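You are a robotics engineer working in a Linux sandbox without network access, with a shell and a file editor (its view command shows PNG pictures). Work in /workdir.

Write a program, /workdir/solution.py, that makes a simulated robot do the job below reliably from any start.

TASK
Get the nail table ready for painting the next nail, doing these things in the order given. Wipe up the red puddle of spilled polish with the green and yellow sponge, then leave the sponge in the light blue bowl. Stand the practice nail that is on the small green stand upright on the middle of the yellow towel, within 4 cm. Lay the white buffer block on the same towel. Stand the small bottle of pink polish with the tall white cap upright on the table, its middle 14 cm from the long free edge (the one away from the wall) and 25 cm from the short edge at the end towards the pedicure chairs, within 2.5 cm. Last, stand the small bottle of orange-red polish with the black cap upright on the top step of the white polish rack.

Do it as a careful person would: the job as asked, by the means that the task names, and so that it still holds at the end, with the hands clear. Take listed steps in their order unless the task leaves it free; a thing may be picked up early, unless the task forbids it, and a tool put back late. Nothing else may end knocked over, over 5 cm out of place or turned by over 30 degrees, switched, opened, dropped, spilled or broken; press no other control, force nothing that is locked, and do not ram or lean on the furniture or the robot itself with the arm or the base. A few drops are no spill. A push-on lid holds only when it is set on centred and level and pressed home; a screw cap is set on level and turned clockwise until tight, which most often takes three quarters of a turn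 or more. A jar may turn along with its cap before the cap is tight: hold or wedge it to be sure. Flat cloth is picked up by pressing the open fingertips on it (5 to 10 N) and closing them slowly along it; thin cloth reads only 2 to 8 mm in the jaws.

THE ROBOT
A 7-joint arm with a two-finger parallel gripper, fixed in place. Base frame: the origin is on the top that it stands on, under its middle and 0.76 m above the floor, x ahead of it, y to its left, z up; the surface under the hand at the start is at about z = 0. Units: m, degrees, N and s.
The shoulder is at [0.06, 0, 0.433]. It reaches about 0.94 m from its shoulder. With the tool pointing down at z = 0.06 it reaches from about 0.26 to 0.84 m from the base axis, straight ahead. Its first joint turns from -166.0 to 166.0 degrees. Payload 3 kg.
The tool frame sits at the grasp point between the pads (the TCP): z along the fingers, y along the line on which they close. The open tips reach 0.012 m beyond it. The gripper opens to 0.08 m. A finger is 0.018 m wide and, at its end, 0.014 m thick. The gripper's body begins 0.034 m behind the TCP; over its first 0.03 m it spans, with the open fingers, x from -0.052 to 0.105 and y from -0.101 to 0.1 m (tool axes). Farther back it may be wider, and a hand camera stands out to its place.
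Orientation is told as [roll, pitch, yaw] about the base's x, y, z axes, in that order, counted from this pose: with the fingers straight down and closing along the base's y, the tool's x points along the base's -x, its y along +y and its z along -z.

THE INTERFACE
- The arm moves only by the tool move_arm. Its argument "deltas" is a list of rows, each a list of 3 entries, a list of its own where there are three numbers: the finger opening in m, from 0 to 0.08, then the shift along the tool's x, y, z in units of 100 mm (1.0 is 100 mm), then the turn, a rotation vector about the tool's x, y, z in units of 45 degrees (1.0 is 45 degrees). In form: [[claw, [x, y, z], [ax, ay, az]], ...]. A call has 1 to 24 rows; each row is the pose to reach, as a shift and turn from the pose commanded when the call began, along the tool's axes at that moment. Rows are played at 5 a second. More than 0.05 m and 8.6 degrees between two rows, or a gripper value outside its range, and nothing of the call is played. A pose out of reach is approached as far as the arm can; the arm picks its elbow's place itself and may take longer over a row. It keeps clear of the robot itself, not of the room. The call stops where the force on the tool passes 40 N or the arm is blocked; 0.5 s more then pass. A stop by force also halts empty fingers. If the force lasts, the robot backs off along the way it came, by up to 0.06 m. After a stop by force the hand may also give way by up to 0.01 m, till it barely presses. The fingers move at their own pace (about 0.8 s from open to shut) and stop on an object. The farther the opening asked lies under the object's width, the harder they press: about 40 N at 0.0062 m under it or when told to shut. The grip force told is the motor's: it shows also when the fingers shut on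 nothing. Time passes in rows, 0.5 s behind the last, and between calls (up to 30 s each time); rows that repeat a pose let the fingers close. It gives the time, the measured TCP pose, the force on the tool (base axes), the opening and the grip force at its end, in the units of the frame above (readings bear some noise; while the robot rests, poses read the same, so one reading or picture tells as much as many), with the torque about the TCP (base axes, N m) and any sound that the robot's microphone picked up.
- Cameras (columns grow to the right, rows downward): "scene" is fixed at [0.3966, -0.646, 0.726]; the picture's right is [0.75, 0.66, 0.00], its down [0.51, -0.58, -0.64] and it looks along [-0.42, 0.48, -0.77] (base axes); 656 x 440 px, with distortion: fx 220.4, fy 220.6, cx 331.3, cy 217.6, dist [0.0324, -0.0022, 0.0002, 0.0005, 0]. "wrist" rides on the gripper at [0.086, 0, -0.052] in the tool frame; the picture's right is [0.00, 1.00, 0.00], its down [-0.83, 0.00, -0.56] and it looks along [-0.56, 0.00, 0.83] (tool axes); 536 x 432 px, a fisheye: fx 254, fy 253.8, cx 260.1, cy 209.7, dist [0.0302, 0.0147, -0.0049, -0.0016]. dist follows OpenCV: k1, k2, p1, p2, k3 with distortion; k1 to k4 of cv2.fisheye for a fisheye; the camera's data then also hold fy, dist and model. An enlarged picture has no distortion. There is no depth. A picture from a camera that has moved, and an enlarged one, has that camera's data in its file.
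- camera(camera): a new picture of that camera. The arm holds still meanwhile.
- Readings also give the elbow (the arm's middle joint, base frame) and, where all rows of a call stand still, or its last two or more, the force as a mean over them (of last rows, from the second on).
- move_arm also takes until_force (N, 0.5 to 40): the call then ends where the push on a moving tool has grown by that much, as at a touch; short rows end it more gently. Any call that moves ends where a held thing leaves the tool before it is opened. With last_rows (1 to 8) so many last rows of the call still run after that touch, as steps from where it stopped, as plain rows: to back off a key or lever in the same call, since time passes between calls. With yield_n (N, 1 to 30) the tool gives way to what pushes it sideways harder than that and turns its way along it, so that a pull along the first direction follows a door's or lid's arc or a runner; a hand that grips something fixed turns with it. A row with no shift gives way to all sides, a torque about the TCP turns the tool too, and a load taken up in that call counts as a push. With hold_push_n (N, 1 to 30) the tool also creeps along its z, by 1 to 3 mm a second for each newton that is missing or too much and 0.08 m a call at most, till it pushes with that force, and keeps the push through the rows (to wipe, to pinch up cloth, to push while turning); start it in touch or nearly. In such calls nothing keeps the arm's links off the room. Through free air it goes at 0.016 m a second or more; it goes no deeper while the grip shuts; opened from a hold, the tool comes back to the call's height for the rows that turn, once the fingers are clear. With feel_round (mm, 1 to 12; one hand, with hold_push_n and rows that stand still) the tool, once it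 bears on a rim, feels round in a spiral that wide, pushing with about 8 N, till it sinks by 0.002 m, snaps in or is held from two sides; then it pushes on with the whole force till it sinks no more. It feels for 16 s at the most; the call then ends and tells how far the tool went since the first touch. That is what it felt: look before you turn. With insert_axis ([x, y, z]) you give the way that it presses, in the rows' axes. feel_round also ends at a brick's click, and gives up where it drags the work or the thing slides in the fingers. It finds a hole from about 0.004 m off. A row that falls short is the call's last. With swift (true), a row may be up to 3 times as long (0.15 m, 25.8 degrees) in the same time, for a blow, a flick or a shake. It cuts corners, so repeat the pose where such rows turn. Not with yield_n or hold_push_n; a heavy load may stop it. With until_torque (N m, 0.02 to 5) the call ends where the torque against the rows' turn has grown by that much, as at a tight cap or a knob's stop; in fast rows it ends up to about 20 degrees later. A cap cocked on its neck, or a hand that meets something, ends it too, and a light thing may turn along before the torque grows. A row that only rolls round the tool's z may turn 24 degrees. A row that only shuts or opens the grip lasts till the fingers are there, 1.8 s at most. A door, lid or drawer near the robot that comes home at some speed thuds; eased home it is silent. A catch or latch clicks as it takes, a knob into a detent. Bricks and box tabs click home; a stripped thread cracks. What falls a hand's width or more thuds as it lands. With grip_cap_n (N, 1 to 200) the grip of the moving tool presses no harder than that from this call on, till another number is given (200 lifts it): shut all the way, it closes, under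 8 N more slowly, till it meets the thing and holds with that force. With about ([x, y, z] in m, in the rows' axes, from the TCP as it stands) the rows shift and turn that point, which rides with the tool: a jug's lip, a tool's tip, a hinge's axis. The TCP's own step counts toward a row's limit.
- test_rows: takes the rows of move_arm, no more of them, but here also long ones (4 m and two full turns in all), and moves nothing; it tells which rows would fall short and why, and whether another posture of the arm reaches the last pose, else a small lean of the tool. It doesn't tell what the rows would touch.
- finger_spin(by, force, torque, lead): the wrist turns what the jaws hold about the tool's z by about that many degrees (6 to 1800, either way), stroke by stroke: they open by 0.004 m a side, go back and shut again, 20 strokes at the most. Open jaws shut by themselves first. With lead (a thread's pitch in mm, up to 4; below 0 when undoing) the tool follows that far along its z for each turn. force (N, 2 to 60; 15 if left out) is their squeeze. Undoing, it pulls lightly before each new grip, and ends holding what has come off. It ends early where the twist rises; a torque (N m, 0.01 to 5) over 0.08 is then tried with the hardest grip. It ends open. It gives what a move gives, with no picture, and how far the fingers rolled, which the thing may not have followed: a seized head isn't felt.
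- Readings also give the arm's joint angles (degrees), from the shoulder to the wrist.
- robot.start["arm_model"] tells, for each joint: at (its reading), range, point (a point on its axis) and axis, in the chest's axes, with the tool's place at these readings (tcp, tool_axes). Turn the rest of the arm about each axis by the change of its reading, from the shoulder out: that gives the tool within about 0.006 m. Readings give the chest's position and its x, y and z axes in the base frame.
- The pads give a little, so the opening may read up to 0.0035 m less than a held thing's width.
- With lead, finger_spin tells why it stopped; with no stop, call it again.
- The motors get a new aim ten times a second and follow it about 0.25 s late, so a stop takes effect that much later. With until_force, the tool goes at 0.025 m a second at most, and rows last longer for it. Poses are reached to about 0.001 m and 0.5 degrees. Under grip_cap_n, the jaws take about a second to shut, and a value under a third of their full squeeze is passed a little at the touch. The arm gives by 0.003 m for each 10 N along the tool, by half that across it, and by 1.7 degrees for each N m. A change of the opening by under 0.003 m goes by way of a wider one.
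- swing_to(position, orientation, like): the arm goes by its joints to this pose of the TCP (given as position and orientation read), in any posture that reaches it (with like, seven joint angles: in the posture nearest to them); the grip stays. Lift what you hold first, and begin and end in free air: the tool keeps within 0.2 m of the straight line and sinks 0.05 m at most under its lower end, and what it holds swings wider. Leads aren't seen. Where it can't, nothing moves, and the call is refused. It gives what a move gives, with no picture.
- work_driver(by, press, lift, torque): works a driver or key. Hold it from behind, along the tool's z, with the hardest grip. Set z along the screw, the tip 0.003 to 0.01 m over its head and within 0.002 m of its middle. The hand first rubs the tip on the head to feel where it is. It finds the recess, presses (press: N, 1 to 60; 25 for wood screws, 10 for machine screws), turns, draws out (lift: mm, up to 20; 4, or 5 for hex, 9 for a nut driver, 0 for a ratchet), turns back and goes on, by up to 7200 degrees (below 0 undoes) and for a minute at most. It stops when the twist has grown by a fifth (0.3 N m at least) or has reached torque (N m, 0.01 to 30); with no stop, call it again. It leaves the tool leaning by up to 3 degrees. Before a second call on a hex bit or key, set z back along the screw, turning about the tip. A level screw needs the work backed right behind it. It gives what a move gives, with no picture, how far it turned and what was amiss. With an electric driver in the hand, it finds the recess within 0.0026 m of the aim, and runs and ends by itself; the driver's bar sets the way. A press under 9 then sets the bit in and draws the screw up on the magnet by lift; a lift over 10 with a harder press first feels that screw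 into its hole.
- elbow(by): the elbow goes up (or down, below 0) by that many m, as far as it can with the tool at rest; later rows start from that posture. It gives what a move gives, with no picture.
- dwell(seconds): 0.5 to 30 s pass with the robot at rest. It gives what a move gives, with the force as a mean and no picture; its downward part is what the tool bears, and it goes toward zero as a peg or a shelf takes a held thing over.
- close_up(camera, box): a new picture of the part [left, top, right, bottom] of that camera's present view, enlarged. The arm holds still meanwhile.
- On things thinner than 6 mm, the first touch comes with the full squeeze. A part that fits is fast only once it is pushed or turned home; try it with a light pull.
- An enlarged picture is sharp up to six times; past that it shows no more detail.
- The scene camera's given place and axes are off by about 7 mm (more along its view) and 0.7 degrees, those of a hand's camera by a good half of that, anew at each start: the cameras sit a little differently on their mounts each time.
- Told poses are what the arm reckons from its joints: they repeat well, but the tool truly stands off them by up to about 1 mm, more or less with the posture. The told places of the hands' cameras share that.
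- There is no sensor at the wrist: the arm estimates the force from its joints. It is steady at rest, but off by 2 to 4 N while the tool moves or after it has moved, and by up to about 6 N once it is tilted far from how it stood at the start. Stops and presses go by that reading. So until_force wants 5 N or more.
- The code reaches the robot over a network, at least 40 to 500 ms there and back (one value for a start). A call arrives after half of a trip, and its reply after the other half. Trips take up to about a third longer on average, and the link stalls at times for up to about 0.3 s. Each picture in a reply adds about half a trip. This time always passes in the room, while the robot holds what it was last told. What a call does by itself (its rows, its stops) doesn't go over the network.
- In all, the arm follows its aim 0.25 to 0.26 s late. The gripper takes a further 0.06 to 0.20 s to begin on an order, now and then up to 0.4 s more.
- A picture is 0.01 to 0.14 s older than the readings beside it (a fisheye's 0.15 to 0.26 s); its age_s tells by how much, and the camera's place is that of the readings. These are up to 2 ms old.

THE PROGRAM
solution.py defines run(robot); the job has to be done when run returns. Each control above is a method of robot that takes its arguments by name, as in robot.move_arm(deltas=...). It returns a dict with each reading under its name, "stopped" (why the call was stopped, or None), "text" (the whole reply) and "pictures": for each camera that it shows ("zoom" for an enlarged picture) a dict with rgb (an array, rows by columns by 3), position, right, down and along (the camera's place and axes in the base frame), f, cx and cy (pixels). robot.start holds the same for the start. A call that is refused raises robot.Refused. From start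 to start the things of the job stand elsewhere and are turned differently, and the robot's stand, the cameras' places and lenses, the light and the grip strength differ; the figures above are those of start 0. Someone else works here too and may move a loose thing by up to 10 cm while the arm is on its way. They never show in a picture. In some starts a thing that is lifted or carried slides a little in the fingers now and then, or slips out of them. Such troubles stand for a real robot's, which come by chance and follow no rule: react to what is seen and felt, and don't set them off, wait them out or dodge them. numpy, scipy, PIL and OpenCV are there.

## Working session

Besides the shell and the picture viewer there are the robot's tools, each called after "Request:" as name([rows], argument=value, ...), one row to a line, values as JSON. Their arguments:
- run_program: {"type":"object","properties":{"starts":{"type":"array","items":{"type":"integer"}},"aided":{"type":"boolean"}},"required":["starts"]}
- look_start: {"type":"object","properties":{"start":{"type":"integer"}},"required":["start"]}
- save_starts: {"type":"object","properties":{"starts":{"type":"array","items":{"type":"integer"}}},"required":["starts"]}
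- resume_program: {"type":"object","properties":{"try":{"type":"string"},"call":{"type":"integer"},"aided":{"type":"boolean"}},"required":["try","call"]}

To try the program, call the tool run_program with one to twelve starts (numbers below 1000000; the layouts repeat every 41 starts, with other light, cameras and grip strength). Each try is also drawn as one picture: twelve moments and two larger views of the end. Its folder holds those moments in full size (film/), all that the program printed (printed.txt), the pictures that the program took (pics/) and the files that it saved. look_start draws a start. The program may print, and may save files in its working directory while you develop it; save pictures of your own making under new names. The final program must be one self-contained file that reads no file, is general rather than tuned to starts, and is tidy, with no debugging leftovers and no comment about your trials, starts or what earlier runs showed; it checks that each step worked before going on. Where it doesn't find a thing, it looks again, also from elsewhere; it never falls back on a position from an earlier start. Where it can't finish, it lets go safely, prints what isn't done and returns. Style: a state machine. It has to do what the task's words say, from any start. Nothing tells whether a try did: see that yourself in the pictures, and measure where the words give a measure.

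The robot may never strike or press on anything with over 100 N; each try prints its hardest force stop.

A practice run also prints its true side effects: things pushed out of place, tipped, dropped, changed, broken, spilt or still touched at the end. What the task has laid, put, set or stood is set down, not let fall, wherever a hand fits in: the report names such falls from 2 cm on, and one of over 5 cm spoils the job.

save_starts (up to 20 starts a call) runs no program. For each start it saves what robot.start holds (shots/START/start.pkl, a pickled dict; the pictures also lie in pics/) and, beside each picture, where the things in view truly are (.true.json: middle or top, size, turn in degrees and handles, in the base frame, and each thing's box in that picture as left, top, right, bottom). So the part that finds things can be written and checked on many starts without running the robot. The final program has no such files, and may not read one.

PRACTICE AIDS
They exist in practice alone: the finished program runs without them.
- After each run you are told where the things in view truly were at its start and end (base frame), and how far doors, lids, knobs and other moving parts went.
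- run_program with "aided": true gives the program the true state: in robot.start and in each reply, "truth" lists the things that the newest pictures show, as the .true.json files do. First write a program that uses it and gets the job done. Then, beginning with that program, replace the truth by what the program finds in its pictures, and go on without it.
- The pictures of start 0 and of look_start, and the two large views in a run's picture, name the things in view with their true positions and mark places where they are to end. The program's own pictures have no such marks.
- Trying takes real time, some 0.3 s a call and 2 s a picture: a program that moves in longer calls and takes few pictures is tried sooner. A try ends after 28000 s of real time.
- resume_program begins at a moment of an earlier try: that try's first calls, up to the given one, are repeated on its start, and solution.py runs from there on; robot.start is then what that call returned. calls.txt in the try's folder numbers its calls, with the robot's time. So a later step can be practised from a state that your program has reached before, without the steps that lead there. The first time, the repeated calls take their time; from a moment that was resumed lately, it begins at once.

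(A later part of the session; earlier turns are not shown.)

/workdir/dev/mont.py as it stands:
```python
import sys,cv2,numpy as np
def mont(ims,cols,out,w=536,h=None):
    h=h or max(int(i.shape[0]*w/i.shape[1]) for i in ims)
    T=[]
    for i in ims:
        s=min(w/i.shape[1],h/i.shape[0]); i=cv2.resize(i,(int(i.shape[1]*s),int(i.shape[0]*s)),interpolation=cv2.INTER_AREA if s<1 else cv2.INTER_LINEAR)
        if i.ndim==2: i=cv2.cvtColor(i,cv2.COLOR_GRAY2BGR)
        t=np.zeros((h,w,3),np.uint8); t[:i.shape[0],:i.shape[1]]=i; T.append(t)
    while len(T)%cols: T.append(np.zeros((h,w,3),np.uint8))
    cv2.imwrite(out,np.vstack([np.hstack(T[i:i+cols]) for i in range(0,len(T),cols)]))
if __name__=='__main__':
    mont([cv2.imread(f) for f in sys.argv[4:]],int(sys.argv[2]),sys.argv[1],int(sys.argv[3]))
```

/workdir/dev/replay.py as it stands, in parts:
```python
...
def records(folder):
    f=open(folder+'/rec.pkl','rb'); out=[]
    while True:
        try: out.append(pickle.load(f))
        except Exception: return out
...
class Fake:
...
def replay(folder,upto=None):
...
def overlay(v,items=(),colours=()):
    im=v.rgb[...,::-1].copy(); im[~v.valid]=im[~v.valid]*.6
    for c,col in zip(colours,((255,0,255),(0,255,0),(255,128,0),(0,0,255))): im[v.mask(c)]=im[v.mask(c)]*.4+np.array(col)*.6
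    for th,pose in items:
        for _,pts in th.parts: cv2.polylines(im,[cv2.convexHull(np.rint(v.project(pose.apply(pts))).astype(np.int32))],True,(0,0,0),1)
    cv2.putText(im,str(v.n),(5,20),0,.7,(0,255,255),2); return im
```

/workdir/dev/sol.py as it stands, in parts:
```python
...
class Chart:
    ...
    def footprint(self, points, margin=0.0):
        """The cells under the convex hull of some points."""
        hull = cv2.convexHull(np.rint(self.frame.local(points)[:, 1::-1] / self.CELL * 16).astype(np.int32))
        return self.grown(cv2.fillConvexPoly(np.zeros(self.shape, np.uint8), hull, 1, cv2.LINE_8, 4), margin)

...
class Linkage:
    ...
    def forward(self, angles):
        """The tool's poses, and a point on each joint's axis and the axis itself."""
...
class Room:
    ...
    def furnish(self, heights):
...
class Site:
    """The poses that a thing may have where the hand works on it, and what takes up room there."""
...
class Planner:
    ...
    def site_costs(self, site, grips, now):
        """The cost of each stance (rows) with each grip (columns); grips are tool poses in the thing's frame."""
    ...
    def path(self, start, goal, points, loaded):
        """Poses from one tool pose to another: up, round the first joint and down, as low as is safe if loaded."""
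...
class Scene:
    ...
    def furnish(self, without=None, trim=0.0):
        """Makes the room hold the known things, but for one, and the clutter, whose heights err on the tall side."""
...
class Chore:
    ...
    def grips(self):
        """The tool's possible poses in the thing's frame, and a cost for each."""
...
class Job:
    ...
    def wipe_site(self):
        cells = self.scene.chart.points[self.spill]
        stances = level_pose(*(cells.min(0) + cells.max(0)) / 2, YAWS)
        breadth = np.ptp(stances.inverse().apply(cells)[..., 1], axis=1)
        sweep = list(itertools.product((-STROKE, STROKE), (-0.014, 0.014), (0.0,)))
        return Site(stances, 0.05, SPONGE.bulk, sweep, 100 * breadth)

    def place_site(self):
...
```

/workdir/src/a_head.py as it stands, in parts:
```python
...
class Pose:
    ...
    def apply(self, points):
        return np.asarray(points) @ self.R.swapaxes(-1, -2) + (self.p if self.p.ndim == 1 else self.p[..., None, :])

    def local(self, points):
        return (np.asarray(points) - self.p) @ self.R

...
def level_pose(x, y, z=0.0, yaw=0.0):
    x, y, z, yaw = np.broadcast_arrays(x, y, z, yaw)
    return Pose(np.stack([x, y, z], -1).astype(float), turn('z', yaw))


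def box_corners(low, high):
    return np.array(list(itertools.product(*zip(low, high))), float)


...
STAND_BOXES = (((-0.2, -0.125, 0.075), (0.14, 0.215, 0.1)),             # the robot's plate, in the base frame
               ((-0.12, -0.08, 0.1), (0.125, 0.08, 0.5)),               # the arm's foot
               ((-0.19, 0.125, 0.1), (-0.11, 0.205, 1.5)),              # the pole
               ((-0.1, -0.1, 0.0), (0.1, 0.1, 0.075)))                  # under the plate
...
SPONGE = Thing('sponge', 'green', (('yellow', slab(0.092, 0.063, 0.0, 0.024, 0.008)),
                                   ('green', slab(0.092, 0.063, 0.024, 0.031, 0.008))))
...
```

```bash
cd /workdir; dev/lg 012_start35 'REACH .practice' 62 | grep -v 'camera\|path'; echo; cat runs/012_start17/printed.txt | head -3; python - <<'E'
import sys; sys.path.insert(0,'dev')
from replay import *
r=records('runs/012_start17'); print(r[60][2]['text'][:900]); print([k for k in r[60][2]]); print([t for t in r[60][2]['truth'] if 'green' in t['name']])
E
```

```text
REACH [practice nail]
 grip plan p=[ 0.342 -0.063 0.015] az=-13 r=0.29 tw=-121 tilt=-10 hold [0. 0. 0.0149] open 0.058 clear [0.008]
 51 elbow 0 t=102 p=[ 0.1091 -0.4953 0.1171] F=[-1.5 -0.9 2. ] gap=0.0666 q=[-73 29 -9 135 14 17 -49] {'by': 0.3} 
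 52 20 t=107 p=[ 0.3579 -0.1147 0.0976] F=[ 0.5 -1.6 2.4] gap=0.0666 q=[ -52 24 18 162 -27 1 -101] 
 53 3 t=108 p=[ 0.3442 -0.0693 0.0941] F=[-0.5 0. 2.6] gap=0.0666 q=[ -48 24 18 164 -33 1 -106] 
 find practice nail n=1 score=0.87 [ 0.341 -0.062 0. ] yaw=179 up=1.00 err [-1.3 2.3]
GRIP [practice nail]
 55 2 t=110 p=[ 0.3419 -0.0656 0.0566] F=[-0.2 -0.8 2.1] gap=0.0605 q=[ -35 32 6 161 -34 -6 -105] 
 find practice nail n=1 score=0.87 [ 0.341 -0.062 0. ] yaw=179 up=1.00 err [-1.3 1.9]
 57 9 t=114 p=[ 0.3402 -0.0622 0.0153] F=[-0.8 -0.1 2.6] gap=0.0585 q=[ -26 42 0 157 -32 -14 -104] {'until_force': 7} 
 58 2 t=116 p=[ 0.3403 -0.0621 0.0151] F=[-1. 0.4 1.9] gap=0.0354 q=[ -26 42 0 157 -32 -14 -105] {'grip_cap_n': 15} 
 inhand [ 2. -0. 2. 0.]
 59 5 t=118 p=[ 0.3422 -0.0691 0.095 ] F=[-0.2 -0.9 1.1] gap=0.0354 q=[ -47 24 17 164 -36 1 -104] 
CARRY [practice nail]
 chosen p=[0.29 0.388 0.02 ] az=59 r=0.45 tw=-121 tilt=-10 clear [0.08]
 60 20 t=122 p=[0.3356 0.278 0.2303] F=[-1.8 -2.3 1.4] gap=0.0241 q=[ -44 -20 91 151 44 43 -157] STOP 17: the held thing left the tool
 truth: practice nail on the green stand [ 0.343 -0.071 0.093] -> [0.371 0.367 0.018] tilt 0
!!! Trouble('the practice nail has left the fingers')
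RECOVER [practice nail]
 61 2 t=124 p=[0.3367 0.277 0.2304] F=[-2.6 -1.5 0.9] gap=0.0541 q=[ -44 -20 92 151 44 43 -157] 
 62 1 t=125 p=[0.3368 0.2768 0.2409] F=[-0.6 -1. 0.3] gap=0.0541 q=[ -40 -21 86 151 44 45 -156] 
SEARCH [practice nail]
 chosen p=[0.381 0.006 0.201] az=1 r=0.32 tw=-59 tilt=20 clear [0.0442]
 63 elbow 0 t=126 p=[0.3374 0.2761 0.2403] F=[-0.5 0.1 0.6] gap=0.0541 q=[ -35 -11 80 152 32 39 -148] {'by': 0.3} 
 64 15 t=130 p=[0.3808 0.0067 0.2001] F=[-0.3 -0.3 1.5] gap=0.0541 q=[-73 -40 96 160 43 42 -80] 
 chosen p=[ 0.353 -0.129 0.205] az=-24 r=0.32 tw=-124 tilt=-20 clear [0.08]
 66 elbow 0 t=133 p=[0.3811 0.0066 0.2002] F=[-0.6 -0.5 1.1] gap=0.0541 q=[-72 -14 84 162 -3 32 -48] {'by': 0.3} 
 67 8 t=135 p=[ 0.3534 -0.1294 0.2054] F=[-0.5 1. 1.2] gap=0.0541 q=[ -48 -3 21 161 28 38 -153] 
 find practice nail n=2 score=-1.00 [0.249 0.012 0. ] yaw=0 up=1.00 err [-121.8 -355.2]
 chosen p=[ 0.409 -0.061 0.205] az=-10 r=0.35 tw=-190 tilt=-20 clear [0.0713]
 69 12 t=139 p=[ 0.4087 -0.06 0.2047] F=[-0.1 0.2 1.7] gap=0.0541 q=[ -37 5 28 151 -8 45 -183] 
 find practice nail n=3 score=-0.99 [0.249 0.012 0. ] yaw=0 up=1.00 err [-121.8 -355.2]
 71 elbow 0 t=141 p=[ 0.4086 -0.0603 0.2046] F=[0.2 0.7 1.7] gap=0.0541 q=[ -37 4 28 151 -7 45 -183] {'by': 0.3} 
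 72 20 t=146 p=[ 0.369 -0.2111 0.2723] F=[ 0. -0.1 1.5] gap=0.0541 q=[ -55 -12 20 158 22 37 -117] 
 73 20 t=150 p=[ 0.2633 -0.3386 0.338 ] F=[ 1.8 0.6 -0.7] gap=0.0541 q=[-87 -20 29 152 13 48 -16] 
 74 10 t=153 p=[ 0.2606 -0.4687 0.3607] F=[-1.1 -0.2 1. ] gap=0.0541 q=[-98 1 31 128 2 56 22] 
 76 elbow 0 t=155 p=[ 0.2606 -0.4684 0.3608] F=[-1.1 -0.8 1. ] gap=0.0541 q=[-98 1 31 128 2 56 22] {'by': 0.3} 
 77 18 t=159 p=[ 0.2813 -0.5788 0.3303] F=[0.1 0.3 1.6] gap=0.0541 q=[-104 23 40 109 -24 54 -83] 
 79 elbow 0 t=161 p=[ 0.282 -0.579 0.3303] F=[-1.7 0.3 2. ] gap=0.0541 q=[-95 20 29 110 -18 53 -86] {'by': 0.3} 
 80 10 t=164 p=[ 0.3505 -0.4288 0.3292] F=[-1.5 -2.7 3.3] gap=0.0541 q=[ -98 4 42 132 -3 46 -143] 
 82 elbow 0 t=166 p=[ 0.3504 -0.429 0.3291] F=[-1.2 -2.7 3.2] gap=0.0541 q=[ -98 4 42 132 -3 46 -143] {'by': 0.3} 
 83 10 t=169 p=[ 0.381 -0.1979 0.3107] F=[-0.8 -1.9 -0.1] gap=0.0541 q=[ -68 -23 40 157 21 43 -204] 
 85 elbow 0 t=171 p=[ 0.381 -0.1982 0.3105] F=[ 0.5 -0.8 0.3] gap=0.0541 q=[ -57 -20 27 158 14 41 -199] {'by': 0.3} 
 86 14 t=175 p=[0.283 0.243 0.3998] F=[0.7 0.1 1.7] gap=0.0541 q=[ -1 -48 48 152 25 73 -65] 

SET_DOWN: the practice nail has left the fingers
REACH: the hand has no room to take the practice nail
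REACH: the hand has no room to take the practice nail
time_s: 126.8
position: [0.2803, 0.7954, 0.0595]
orientation: [-0.4, 29.4, -110.1]
ft_force: [-1.2, -1.9, -1.7]
wrist_torque: [0.11, -0.14, -0.22]
finger_gap: 0.0175
gripper_force: 0.1
joint angles: [58.1, 81.5, 25.2, 56.0, -54.8, 21.4, -146.5]
elbow: [0.2012, 0.2929, 0.4062]
joints allow a turn about the tool's z of: [320.0, -60.0]
chest position: [-0.0, 0.0, 0.433]
chest axes: [[1.0, 0.0, 0.0], [0.0, 1.0, 0.0], [0.0, 0.0, 1.0]]
stopped in row 3: the held thing left the tool; the commanded pose is now the measured one
['stopped', 'text', 'time_s', 'position', 'orientation', 'ft_force', 'wrist_torque', 'finger_gap', 'gripper_force', 'joint angles', 'elbow', "joints allow a turn about the tool's z of", 'chest position', 'chest axes', 'stopped in row 3', 'truth', 'pictures']
[{'name': 'practice nail on the green stand', 'centre': [0.291, 0.822, 0.018], 'size': [0.038, 0.038, 0.026], 'yaw': -105.0, 'tilt': 0, 'foot_top_z': [0.005, 0.031]}]
```

```bash
cd /workdir; python - <<'E'
import sys; sys.path.insert(0,'dev')
from replay import *
ims=[]
for s,calls in ((17,(53,59)),(35,(57,59)),(20,None),(16,None)):
    r=records(f'runs/012_start{s}')
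    if calls is None:
        i=[i for i,(n,k,d) in enumerate(r) if k.get('grip_cap_n')==15][0]; calls=(i-1,i+1)
    for c in calls:
        im=r[c][2]['pictures']['wrist']['rgb'][...,::-1]; ims.append(cv2.resize(im[170:370,130:390],None,fx=2,fy=2,interpolation=cv2.INTER_CUBIC))
mont(ims,4,'dev/m.png',380)
for s in (0,9,14,16,17,20,35):
    r=records(f'runs/012_start{s}'); on=False; o=[]
    for n,k,d in r:
        if k.get('grip_cap_n')==15: on=True
        if on and 'deltas' in k and k['deltas'][0][0]>0: on=False
        if on and 'finger_gap' in d:
            t=[t for t in d.get('truth',[]) if 'green stand' in t['name']]
            if t: o.append(f"{d['finger_gap']*1000:.1f}/{d['gripper_force']:.0f}/{(d['position'][2]-t[0]['centre'][2])*1000:.1f}")
    print(s,' '.join(o[:14]))
E
```

```text
Traceback (most recent call last):
  File "<stdin>", line 9, in <module>
KeyError: 'wrist'
```

View /workdir/dev/m.png

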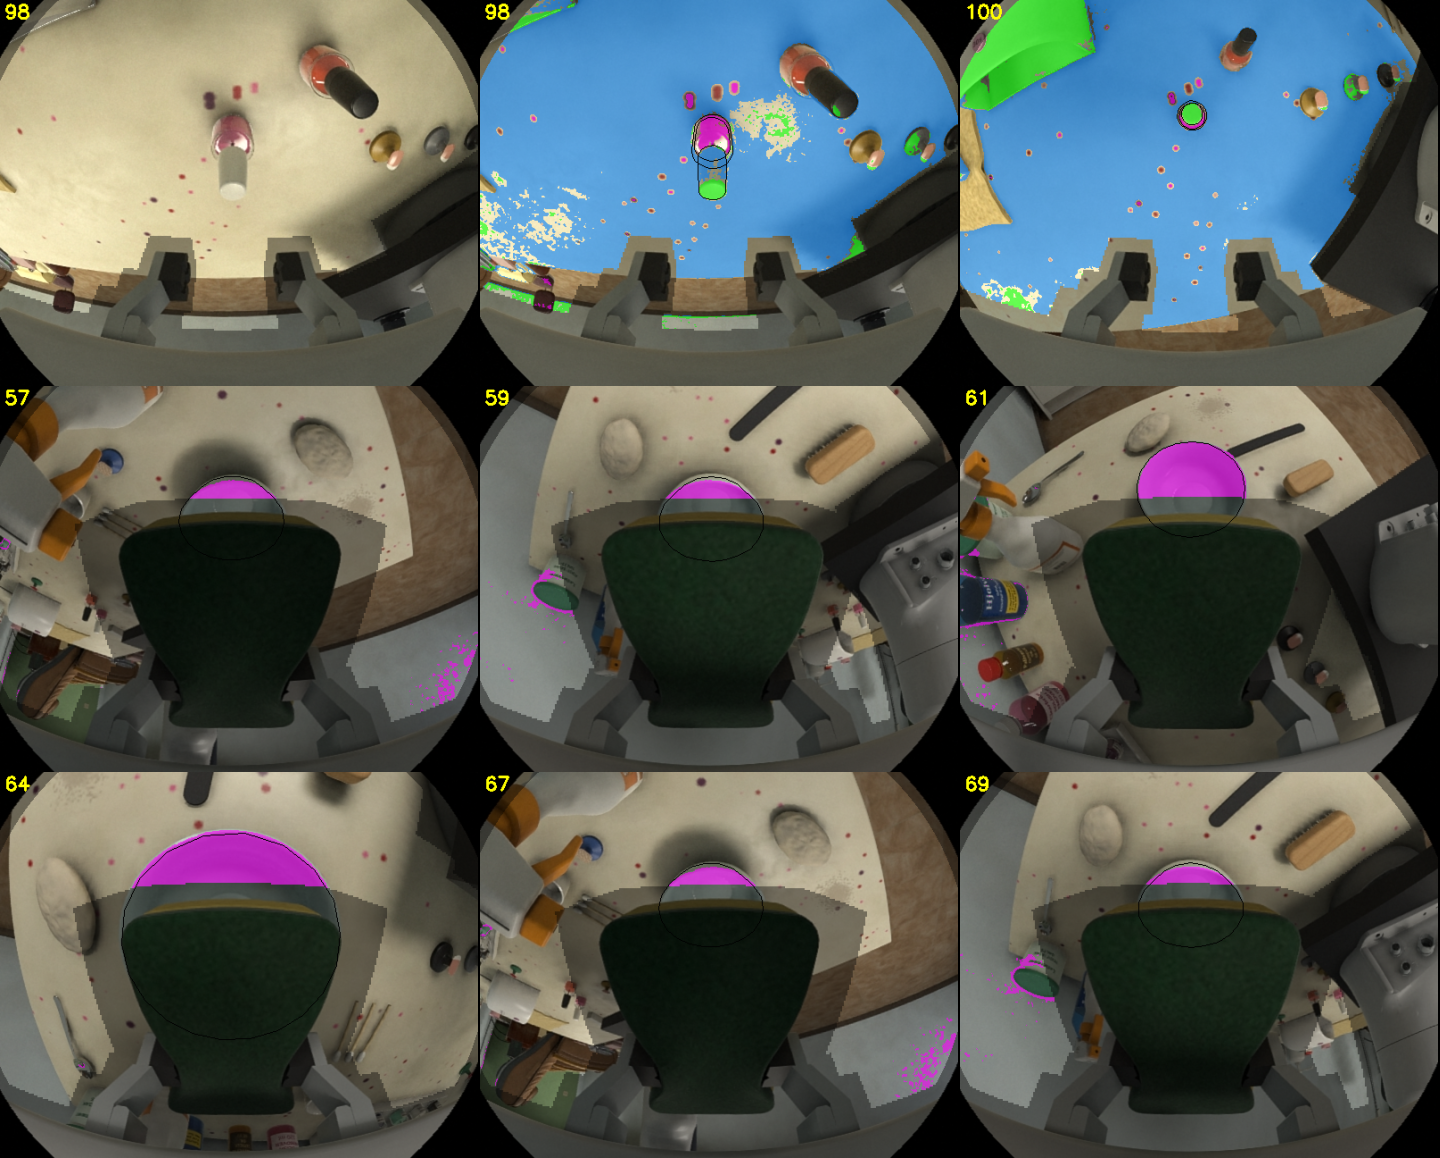

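```bash
cd /workdir; python - <<'E'
import sys; sys.path.insert(0,'dev')
from replay import *
ims=[]
for s in (17,35,20,16):
    r=records(f'runs/012_start{s}')
    i=[i for i,(n,k,d) in enumerate(r) if k.get('grip_cap_n')==15][0]; calls=(i-2,[j for j in range(i,len(r)) if r[j][0]=='camera'][0])
    for c in calls:
        im=r[c][2]['pictures']['wrist']['rgb'][...,::-1]; ims.append(cv2.resize(im[190:350,160:360],None,fx=2,fy=2,interpolation=cv2.INTER_CUBIC))
mont(ims,4,'dev/m.png',340)
for s in (0,9,14,16,17,20,35):
    r=records(f'runs/012_start{s}'); on=False; o=[]
    for n,k,d in r:
        if k.get('grip_cap_n')==15: on=True
        if on and 'deltas' in k and k['deltas'][0][0]>0: on=False
        if on and 'finger_gap' in d:
            t=[t for t in d.get('truth',[]) if 'green stand' in t['name']]
            if t: o.append(f"{d['finger_gap']*1000:.1f}/{d['gripper_force']:.0f}/{(d['position'][2]-t[0]['centre'][2])*1000:.1f}")
    print(s,' '.join(o[:12]))
E
```

```text
0 35.3/12/3.5 35.3/12/3.3 35.3/12/3.9 35.3/12/3.0 35.1/12/2.7 35.1/12/3.4 35.1/12/3.2
9 36.0/12/2.0 36.0/12/1.1 35.9/12/1.8 35.9/12/1.5 35.9/12/1.7
14 36.3/13/0.7 36.3/14/0.3 36.3/14/0.4 36.3/13/0.8 36.3/14/0.8 36.3/13/0.9 36.3/13/0.2 36.3/13/0.4 36.3/13/0.6 36.3/13/-0.1 36.3/13/0.5 36.3/13/0.1
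16 36.1/14/0.3 36.1/14/0.1 35.6/14/1.6 35.6/14/2.1 35.6/14/2.6 35.6/14/2.0
17 36.0/14/2.6 36.0/15/2.4 35.7/13/3.2 35.7/13/2.8 35.7/13/2.7 17.5/0/41.5
20 36.0/14/2.4 36.0/14/2.0 35.4/16/3.7 35.4/15/3.8 35.4/15/4.2 35.4/15/4.2 35.4/15/4.0
35 35.4/13/2.1 35.4/12/2.0 24.1/0/212.3 36.7/12/-1.6 36.7/13/-2.2 36.7/12/-2.2 36.7/13/-2.4 36.7/13/-1.7 36.7/13/-2.5
```

View /workdir/dev/m.png

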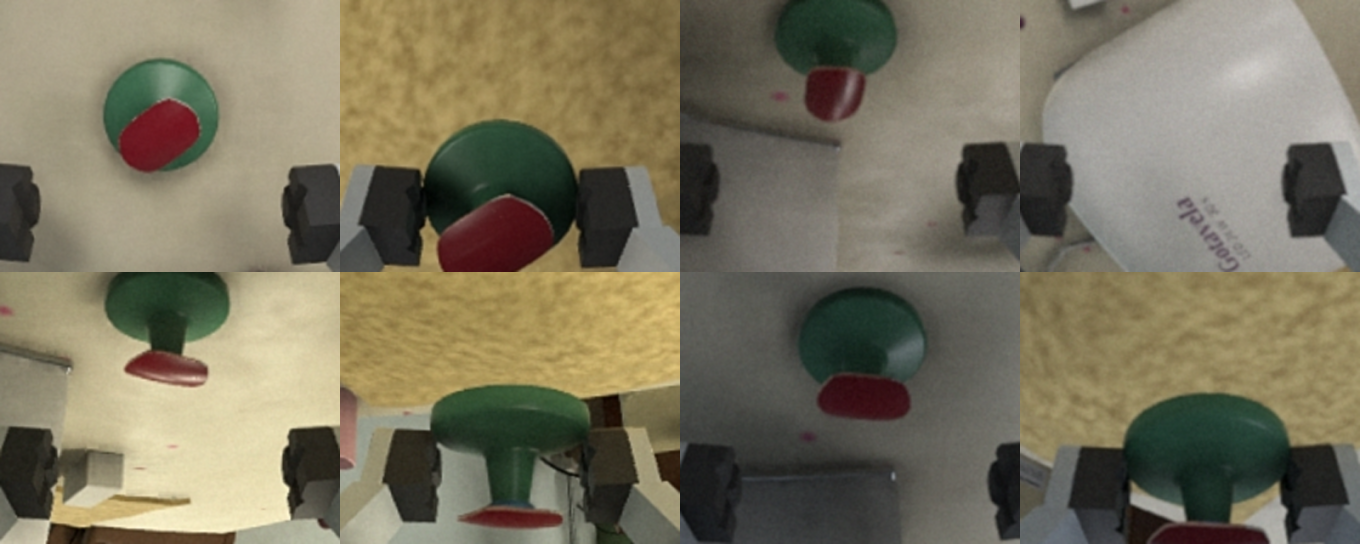

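```bash
cd /workdir; dev/lg 012_start14 'CARRY .practice' 22 | grep 'find\|chosen'; cat > dev/x.py <<'E'
from replay import *
r=records('runs/012_start5')
job=Job(Fake(r,None)); L=job.linkage; print(np.degrees(L.low).round(),np.degrees(L.high).round())
t,p,a=L.forward(np.radians([[0,30,0,120,0,30,0.]])); print((t[0].local(p[0])).round(3),(a[0]@t[0].R).round(2),sep='\n')
job=replay('runs/012_start5',24); sc=job.scene; ch=job.chore; g,c=ch.grips(); sc.furnish(SPONGE); now=job.arm.pose
print(np.degrees(sc.poses[SPONGE].yaw))
for site in (job.place_site(),job.wipe_site(),Site(sc.poses[SPONGE]@level_pose(0,0,0,np.array([0,np.pi])),.08,SPONGE.bulk)): print(job.planner.site_costs(site,g,now).min(0).round().astype(int))
print(c.round().astype(int))
sys.path.insert(0,'dev')
H=sc.clutter; im=cv2.applyColorMap((H/0.25*255).clip(0,255).astype(np.uint8),cv2.COLORMAP_TURBO); im[H<=0]=255
for th,po in sc.poses.items(): im[sc.chart.footprint(po.apply(th.points))]=(200,200,200)
im[sc.chart.footprint(box_corners(*STAND_BOXES[0]))]=90
mont([im[:65:-1,::-1],overlay(job.seen[3]),overlay(job.seen[2])],3,'dev/m.png',500)
E
python dev/x.py
```

```text
 chosen p=[0.291 0.489 0.018] az=65 r=0.54 tw=-15 tilt=0 clear [0.08]
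 find towel n=1 score=0.97 [0.289 0.474 0. ] yaw=-6 up=1.00 err [ 2. -8.2]
 chosen p=[0.289 0.474 0.018] az=64 r=0.53 tw=-16 tilt=0 clear [0.0723]
 find towel n=1 score=0.97 [0.29 0.49 0. ] yaw=-6 up=1.00 err [3.4 7.8]
 chosen p=[0.29 0.49 0.018] az=65 r=0.54 tw=-15 tilt=0 clear [0.08]
 find towel n=1 score=0.98 [0.289 0.475 0. ] yaw=-6 up=1.00 err [ 1.7 -7.3]
 chosen p=[0.289 0.475 0.018] az=64 r=0.53 tw=-16 tilt=0 clear [0.0755]
 find towel n=1 score=0.97 [0.291 0.49 0. ] yaw=-6 up=1.00 err [4. 7.9]
[-164.  -99. -164.    6. -164.  -33. -209.] [164.  99. 164. 174. 164. 179. 119.]
[[ 0.581  0.    -0.266]
 [ 0.581  0.    -0.266]
 [ 0.423  0.    -0.54 ]
 [ 0.351  0.    -0.498]
 [ 0.088 -0.    -0.207]
 [ 0.088 -0.    -0.207]
 [ 0.    -0.    -0.1  ]]
[[ 0.   -0.   -1.  ]
 [-0.    1.   -0.  ]
 [-0.5  -0.   -0.87]
 [-0.    1.   -0.  ]
 [-0.5   0.    0.87]
 [ 0.    1.   -0.  ]
 [ 0.    0.    1.  ]]
end: call 25: camera vs cameraTraceback (most recent call last):
  File "/workdir/dev/x.py", line 6, in <module>
    print(np.degrees(sc.poses[SPONGE].yaw))
                     ~~~~~~~~^^^^^^^^
KeyError: Thing(name='sponge', main_colour='green', parts=(('yellow', array([[ 0.046 ,  0.0235,  0.    ],
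       [ 0.0456,  0.026 ,  0.    ],
       [ 0.0445,  0.0282,  0.    ],
       [ 0.0427,  0.03  ,  0.    ],
       [ 0.0405,  0.0311,  0.    ],
       [ 0.038 ,  0.0315,  0.    ],
       [-0.0405,  0.0311,  0.    ],
       [-0.0427,  0.03  ,  0.    ],
       [-0.0445,  0.0282,  0.    ],
       [-0.0456,  0.026 ,  0.    ],
       [-0.046 ,  0.0235,  0.    ],
       [-0.0456, -0.026 ,  0.    ],
       [-0.0445, -0.0282,  0.    ],
       [-0.0427, -0.03  ,  0.    ],
       [-0.0405, -0.0311,  0.    ],
       [ 0.038 , -0.0315,  0.    ],
       [ 0.0405, -0.0311,  0.    ],
       [ 0.0427, -0.03  ,  0.    ],
       [ 0.0445, -0.0282,  0.    ],
       [ 0.0456, -0.026 ,  0.    ],
       [ 0.046 ,  0.0235,  0.024 ],
       [ 0.0456,  0.026 ,  0.024 ],
       [ 0.0445,  0.0282,  0.024 ],
       [ 0.0427,  0.03  ,  0.024 ],
       [ 0.0405,  0.0311,  0.024 ],
       [ 0.038 ,  0.0315,  0.024 ],
       [-0.0405,  0.0311,  0.024 ],
       [-0.0427,  0.03  ,  0.024 ],
       [-0.0445,  0.0282,  0.024 ],
       [-0.0456,  0.026 ,  0.024 ],
       [-0.046 ,  0.0235,  0.024 ],
       [-0.0456, -0.026 ,  0.024 ],
       [-0.0445, -0.0282,  0.024 ],
       [-0.0427, -0.03  ,  0.024 ],
       [-0.0405, -0.0311,  0.024 ],
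       [ 0.038 , -0.0315,  0.024 ],
       [ 0.0405, -0.0311,  0.024 ],
       [ 0.0427, -0.03  ,  0.024 ],
       [ 0.0445, -0.0282,  0.024 ],
       [ 0.0456, -0.026 ,  0.024 ]])), ('green', array([[ 0.046 ,  0.0235,  0.024 ],
       [ 0.0456,  0.026 ,  0.024 ],
       [ 0.0445,  0.0282,  0.024 ],
       [ 0.0427,  0.03  ,  0.024 ],
       [ 0.0405,  0.0311,  0.024 ],
       [ 0.038 ,  0.0315,  0.024 ],
       [-0.0405,  0.0311,  0.024 ],
       [-0.0427,  0.03  ,  0.024 ],
       [-0.0445,  0.0282,  0.024 ],
       [-0.0456,  0.026 ,  0.024 ],
       [-0.046 ,  0.0235,  0.024 ],
       [-0.0456, -0.026 ,  0.024 ],
       [-0.0445, -0.0282,  0.024 ],
       [-0.0427, -0.03  ,  0.024 ],
       [-0.0405, -0.0311,  0.024 ],
       [ 0.038 , -0.0315,  0.024 ],
       [ 0.0405, -0.0311,  0.024 ],
       [ 0.0427, -0.03  ,  0.024 ],
       [ 0.0445, -0.0282,  0.024 ],
       [ 0.0456, -0.026 ,  0.024 ],
       [ 0.046 ,  0.0235,  0.031 ],
       [ 0.0456,  0.026 ,  0.031 ],
       [ 0.0445,  0.0282,  0.031 ],
       [ 0.0427,  0.03  ,  0.031 ],
       [ 0.0405,  0.0311,  0.031 ],
       [ 0.038 ,  0.0315,  0.031 ],
       [-0.0405,  0.0311,  0.031 ],
       [-0.0427,  0.03  ,  0.031 ],
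       [-0.0445,  0.0282,  0.031 ],
       [-0.0456,  0.026 ,  0.031 ],
       [-0.046 ,  0.0235,  0.031 ],
       [-0.0456, -0.026 ,  0.031 ],
       [-0.0445, -0.0282,  0.031 ],
       [-0.0427, -0.03  ,  0.031 ],
       [-0.0405, -0.0311,  0.031 ],
       [ 0.038 , -0.0315,  0.031 ],
       [ 0.0405, -0.0311,  0.031 ],
       [ 0.0427, -0.03  ,  0.031 ],
       [ 0.0445, -0.0282,  0.031 ],
       [ 0.0456, -0.026 ,  0.031 ]]))), is_round=False)
```

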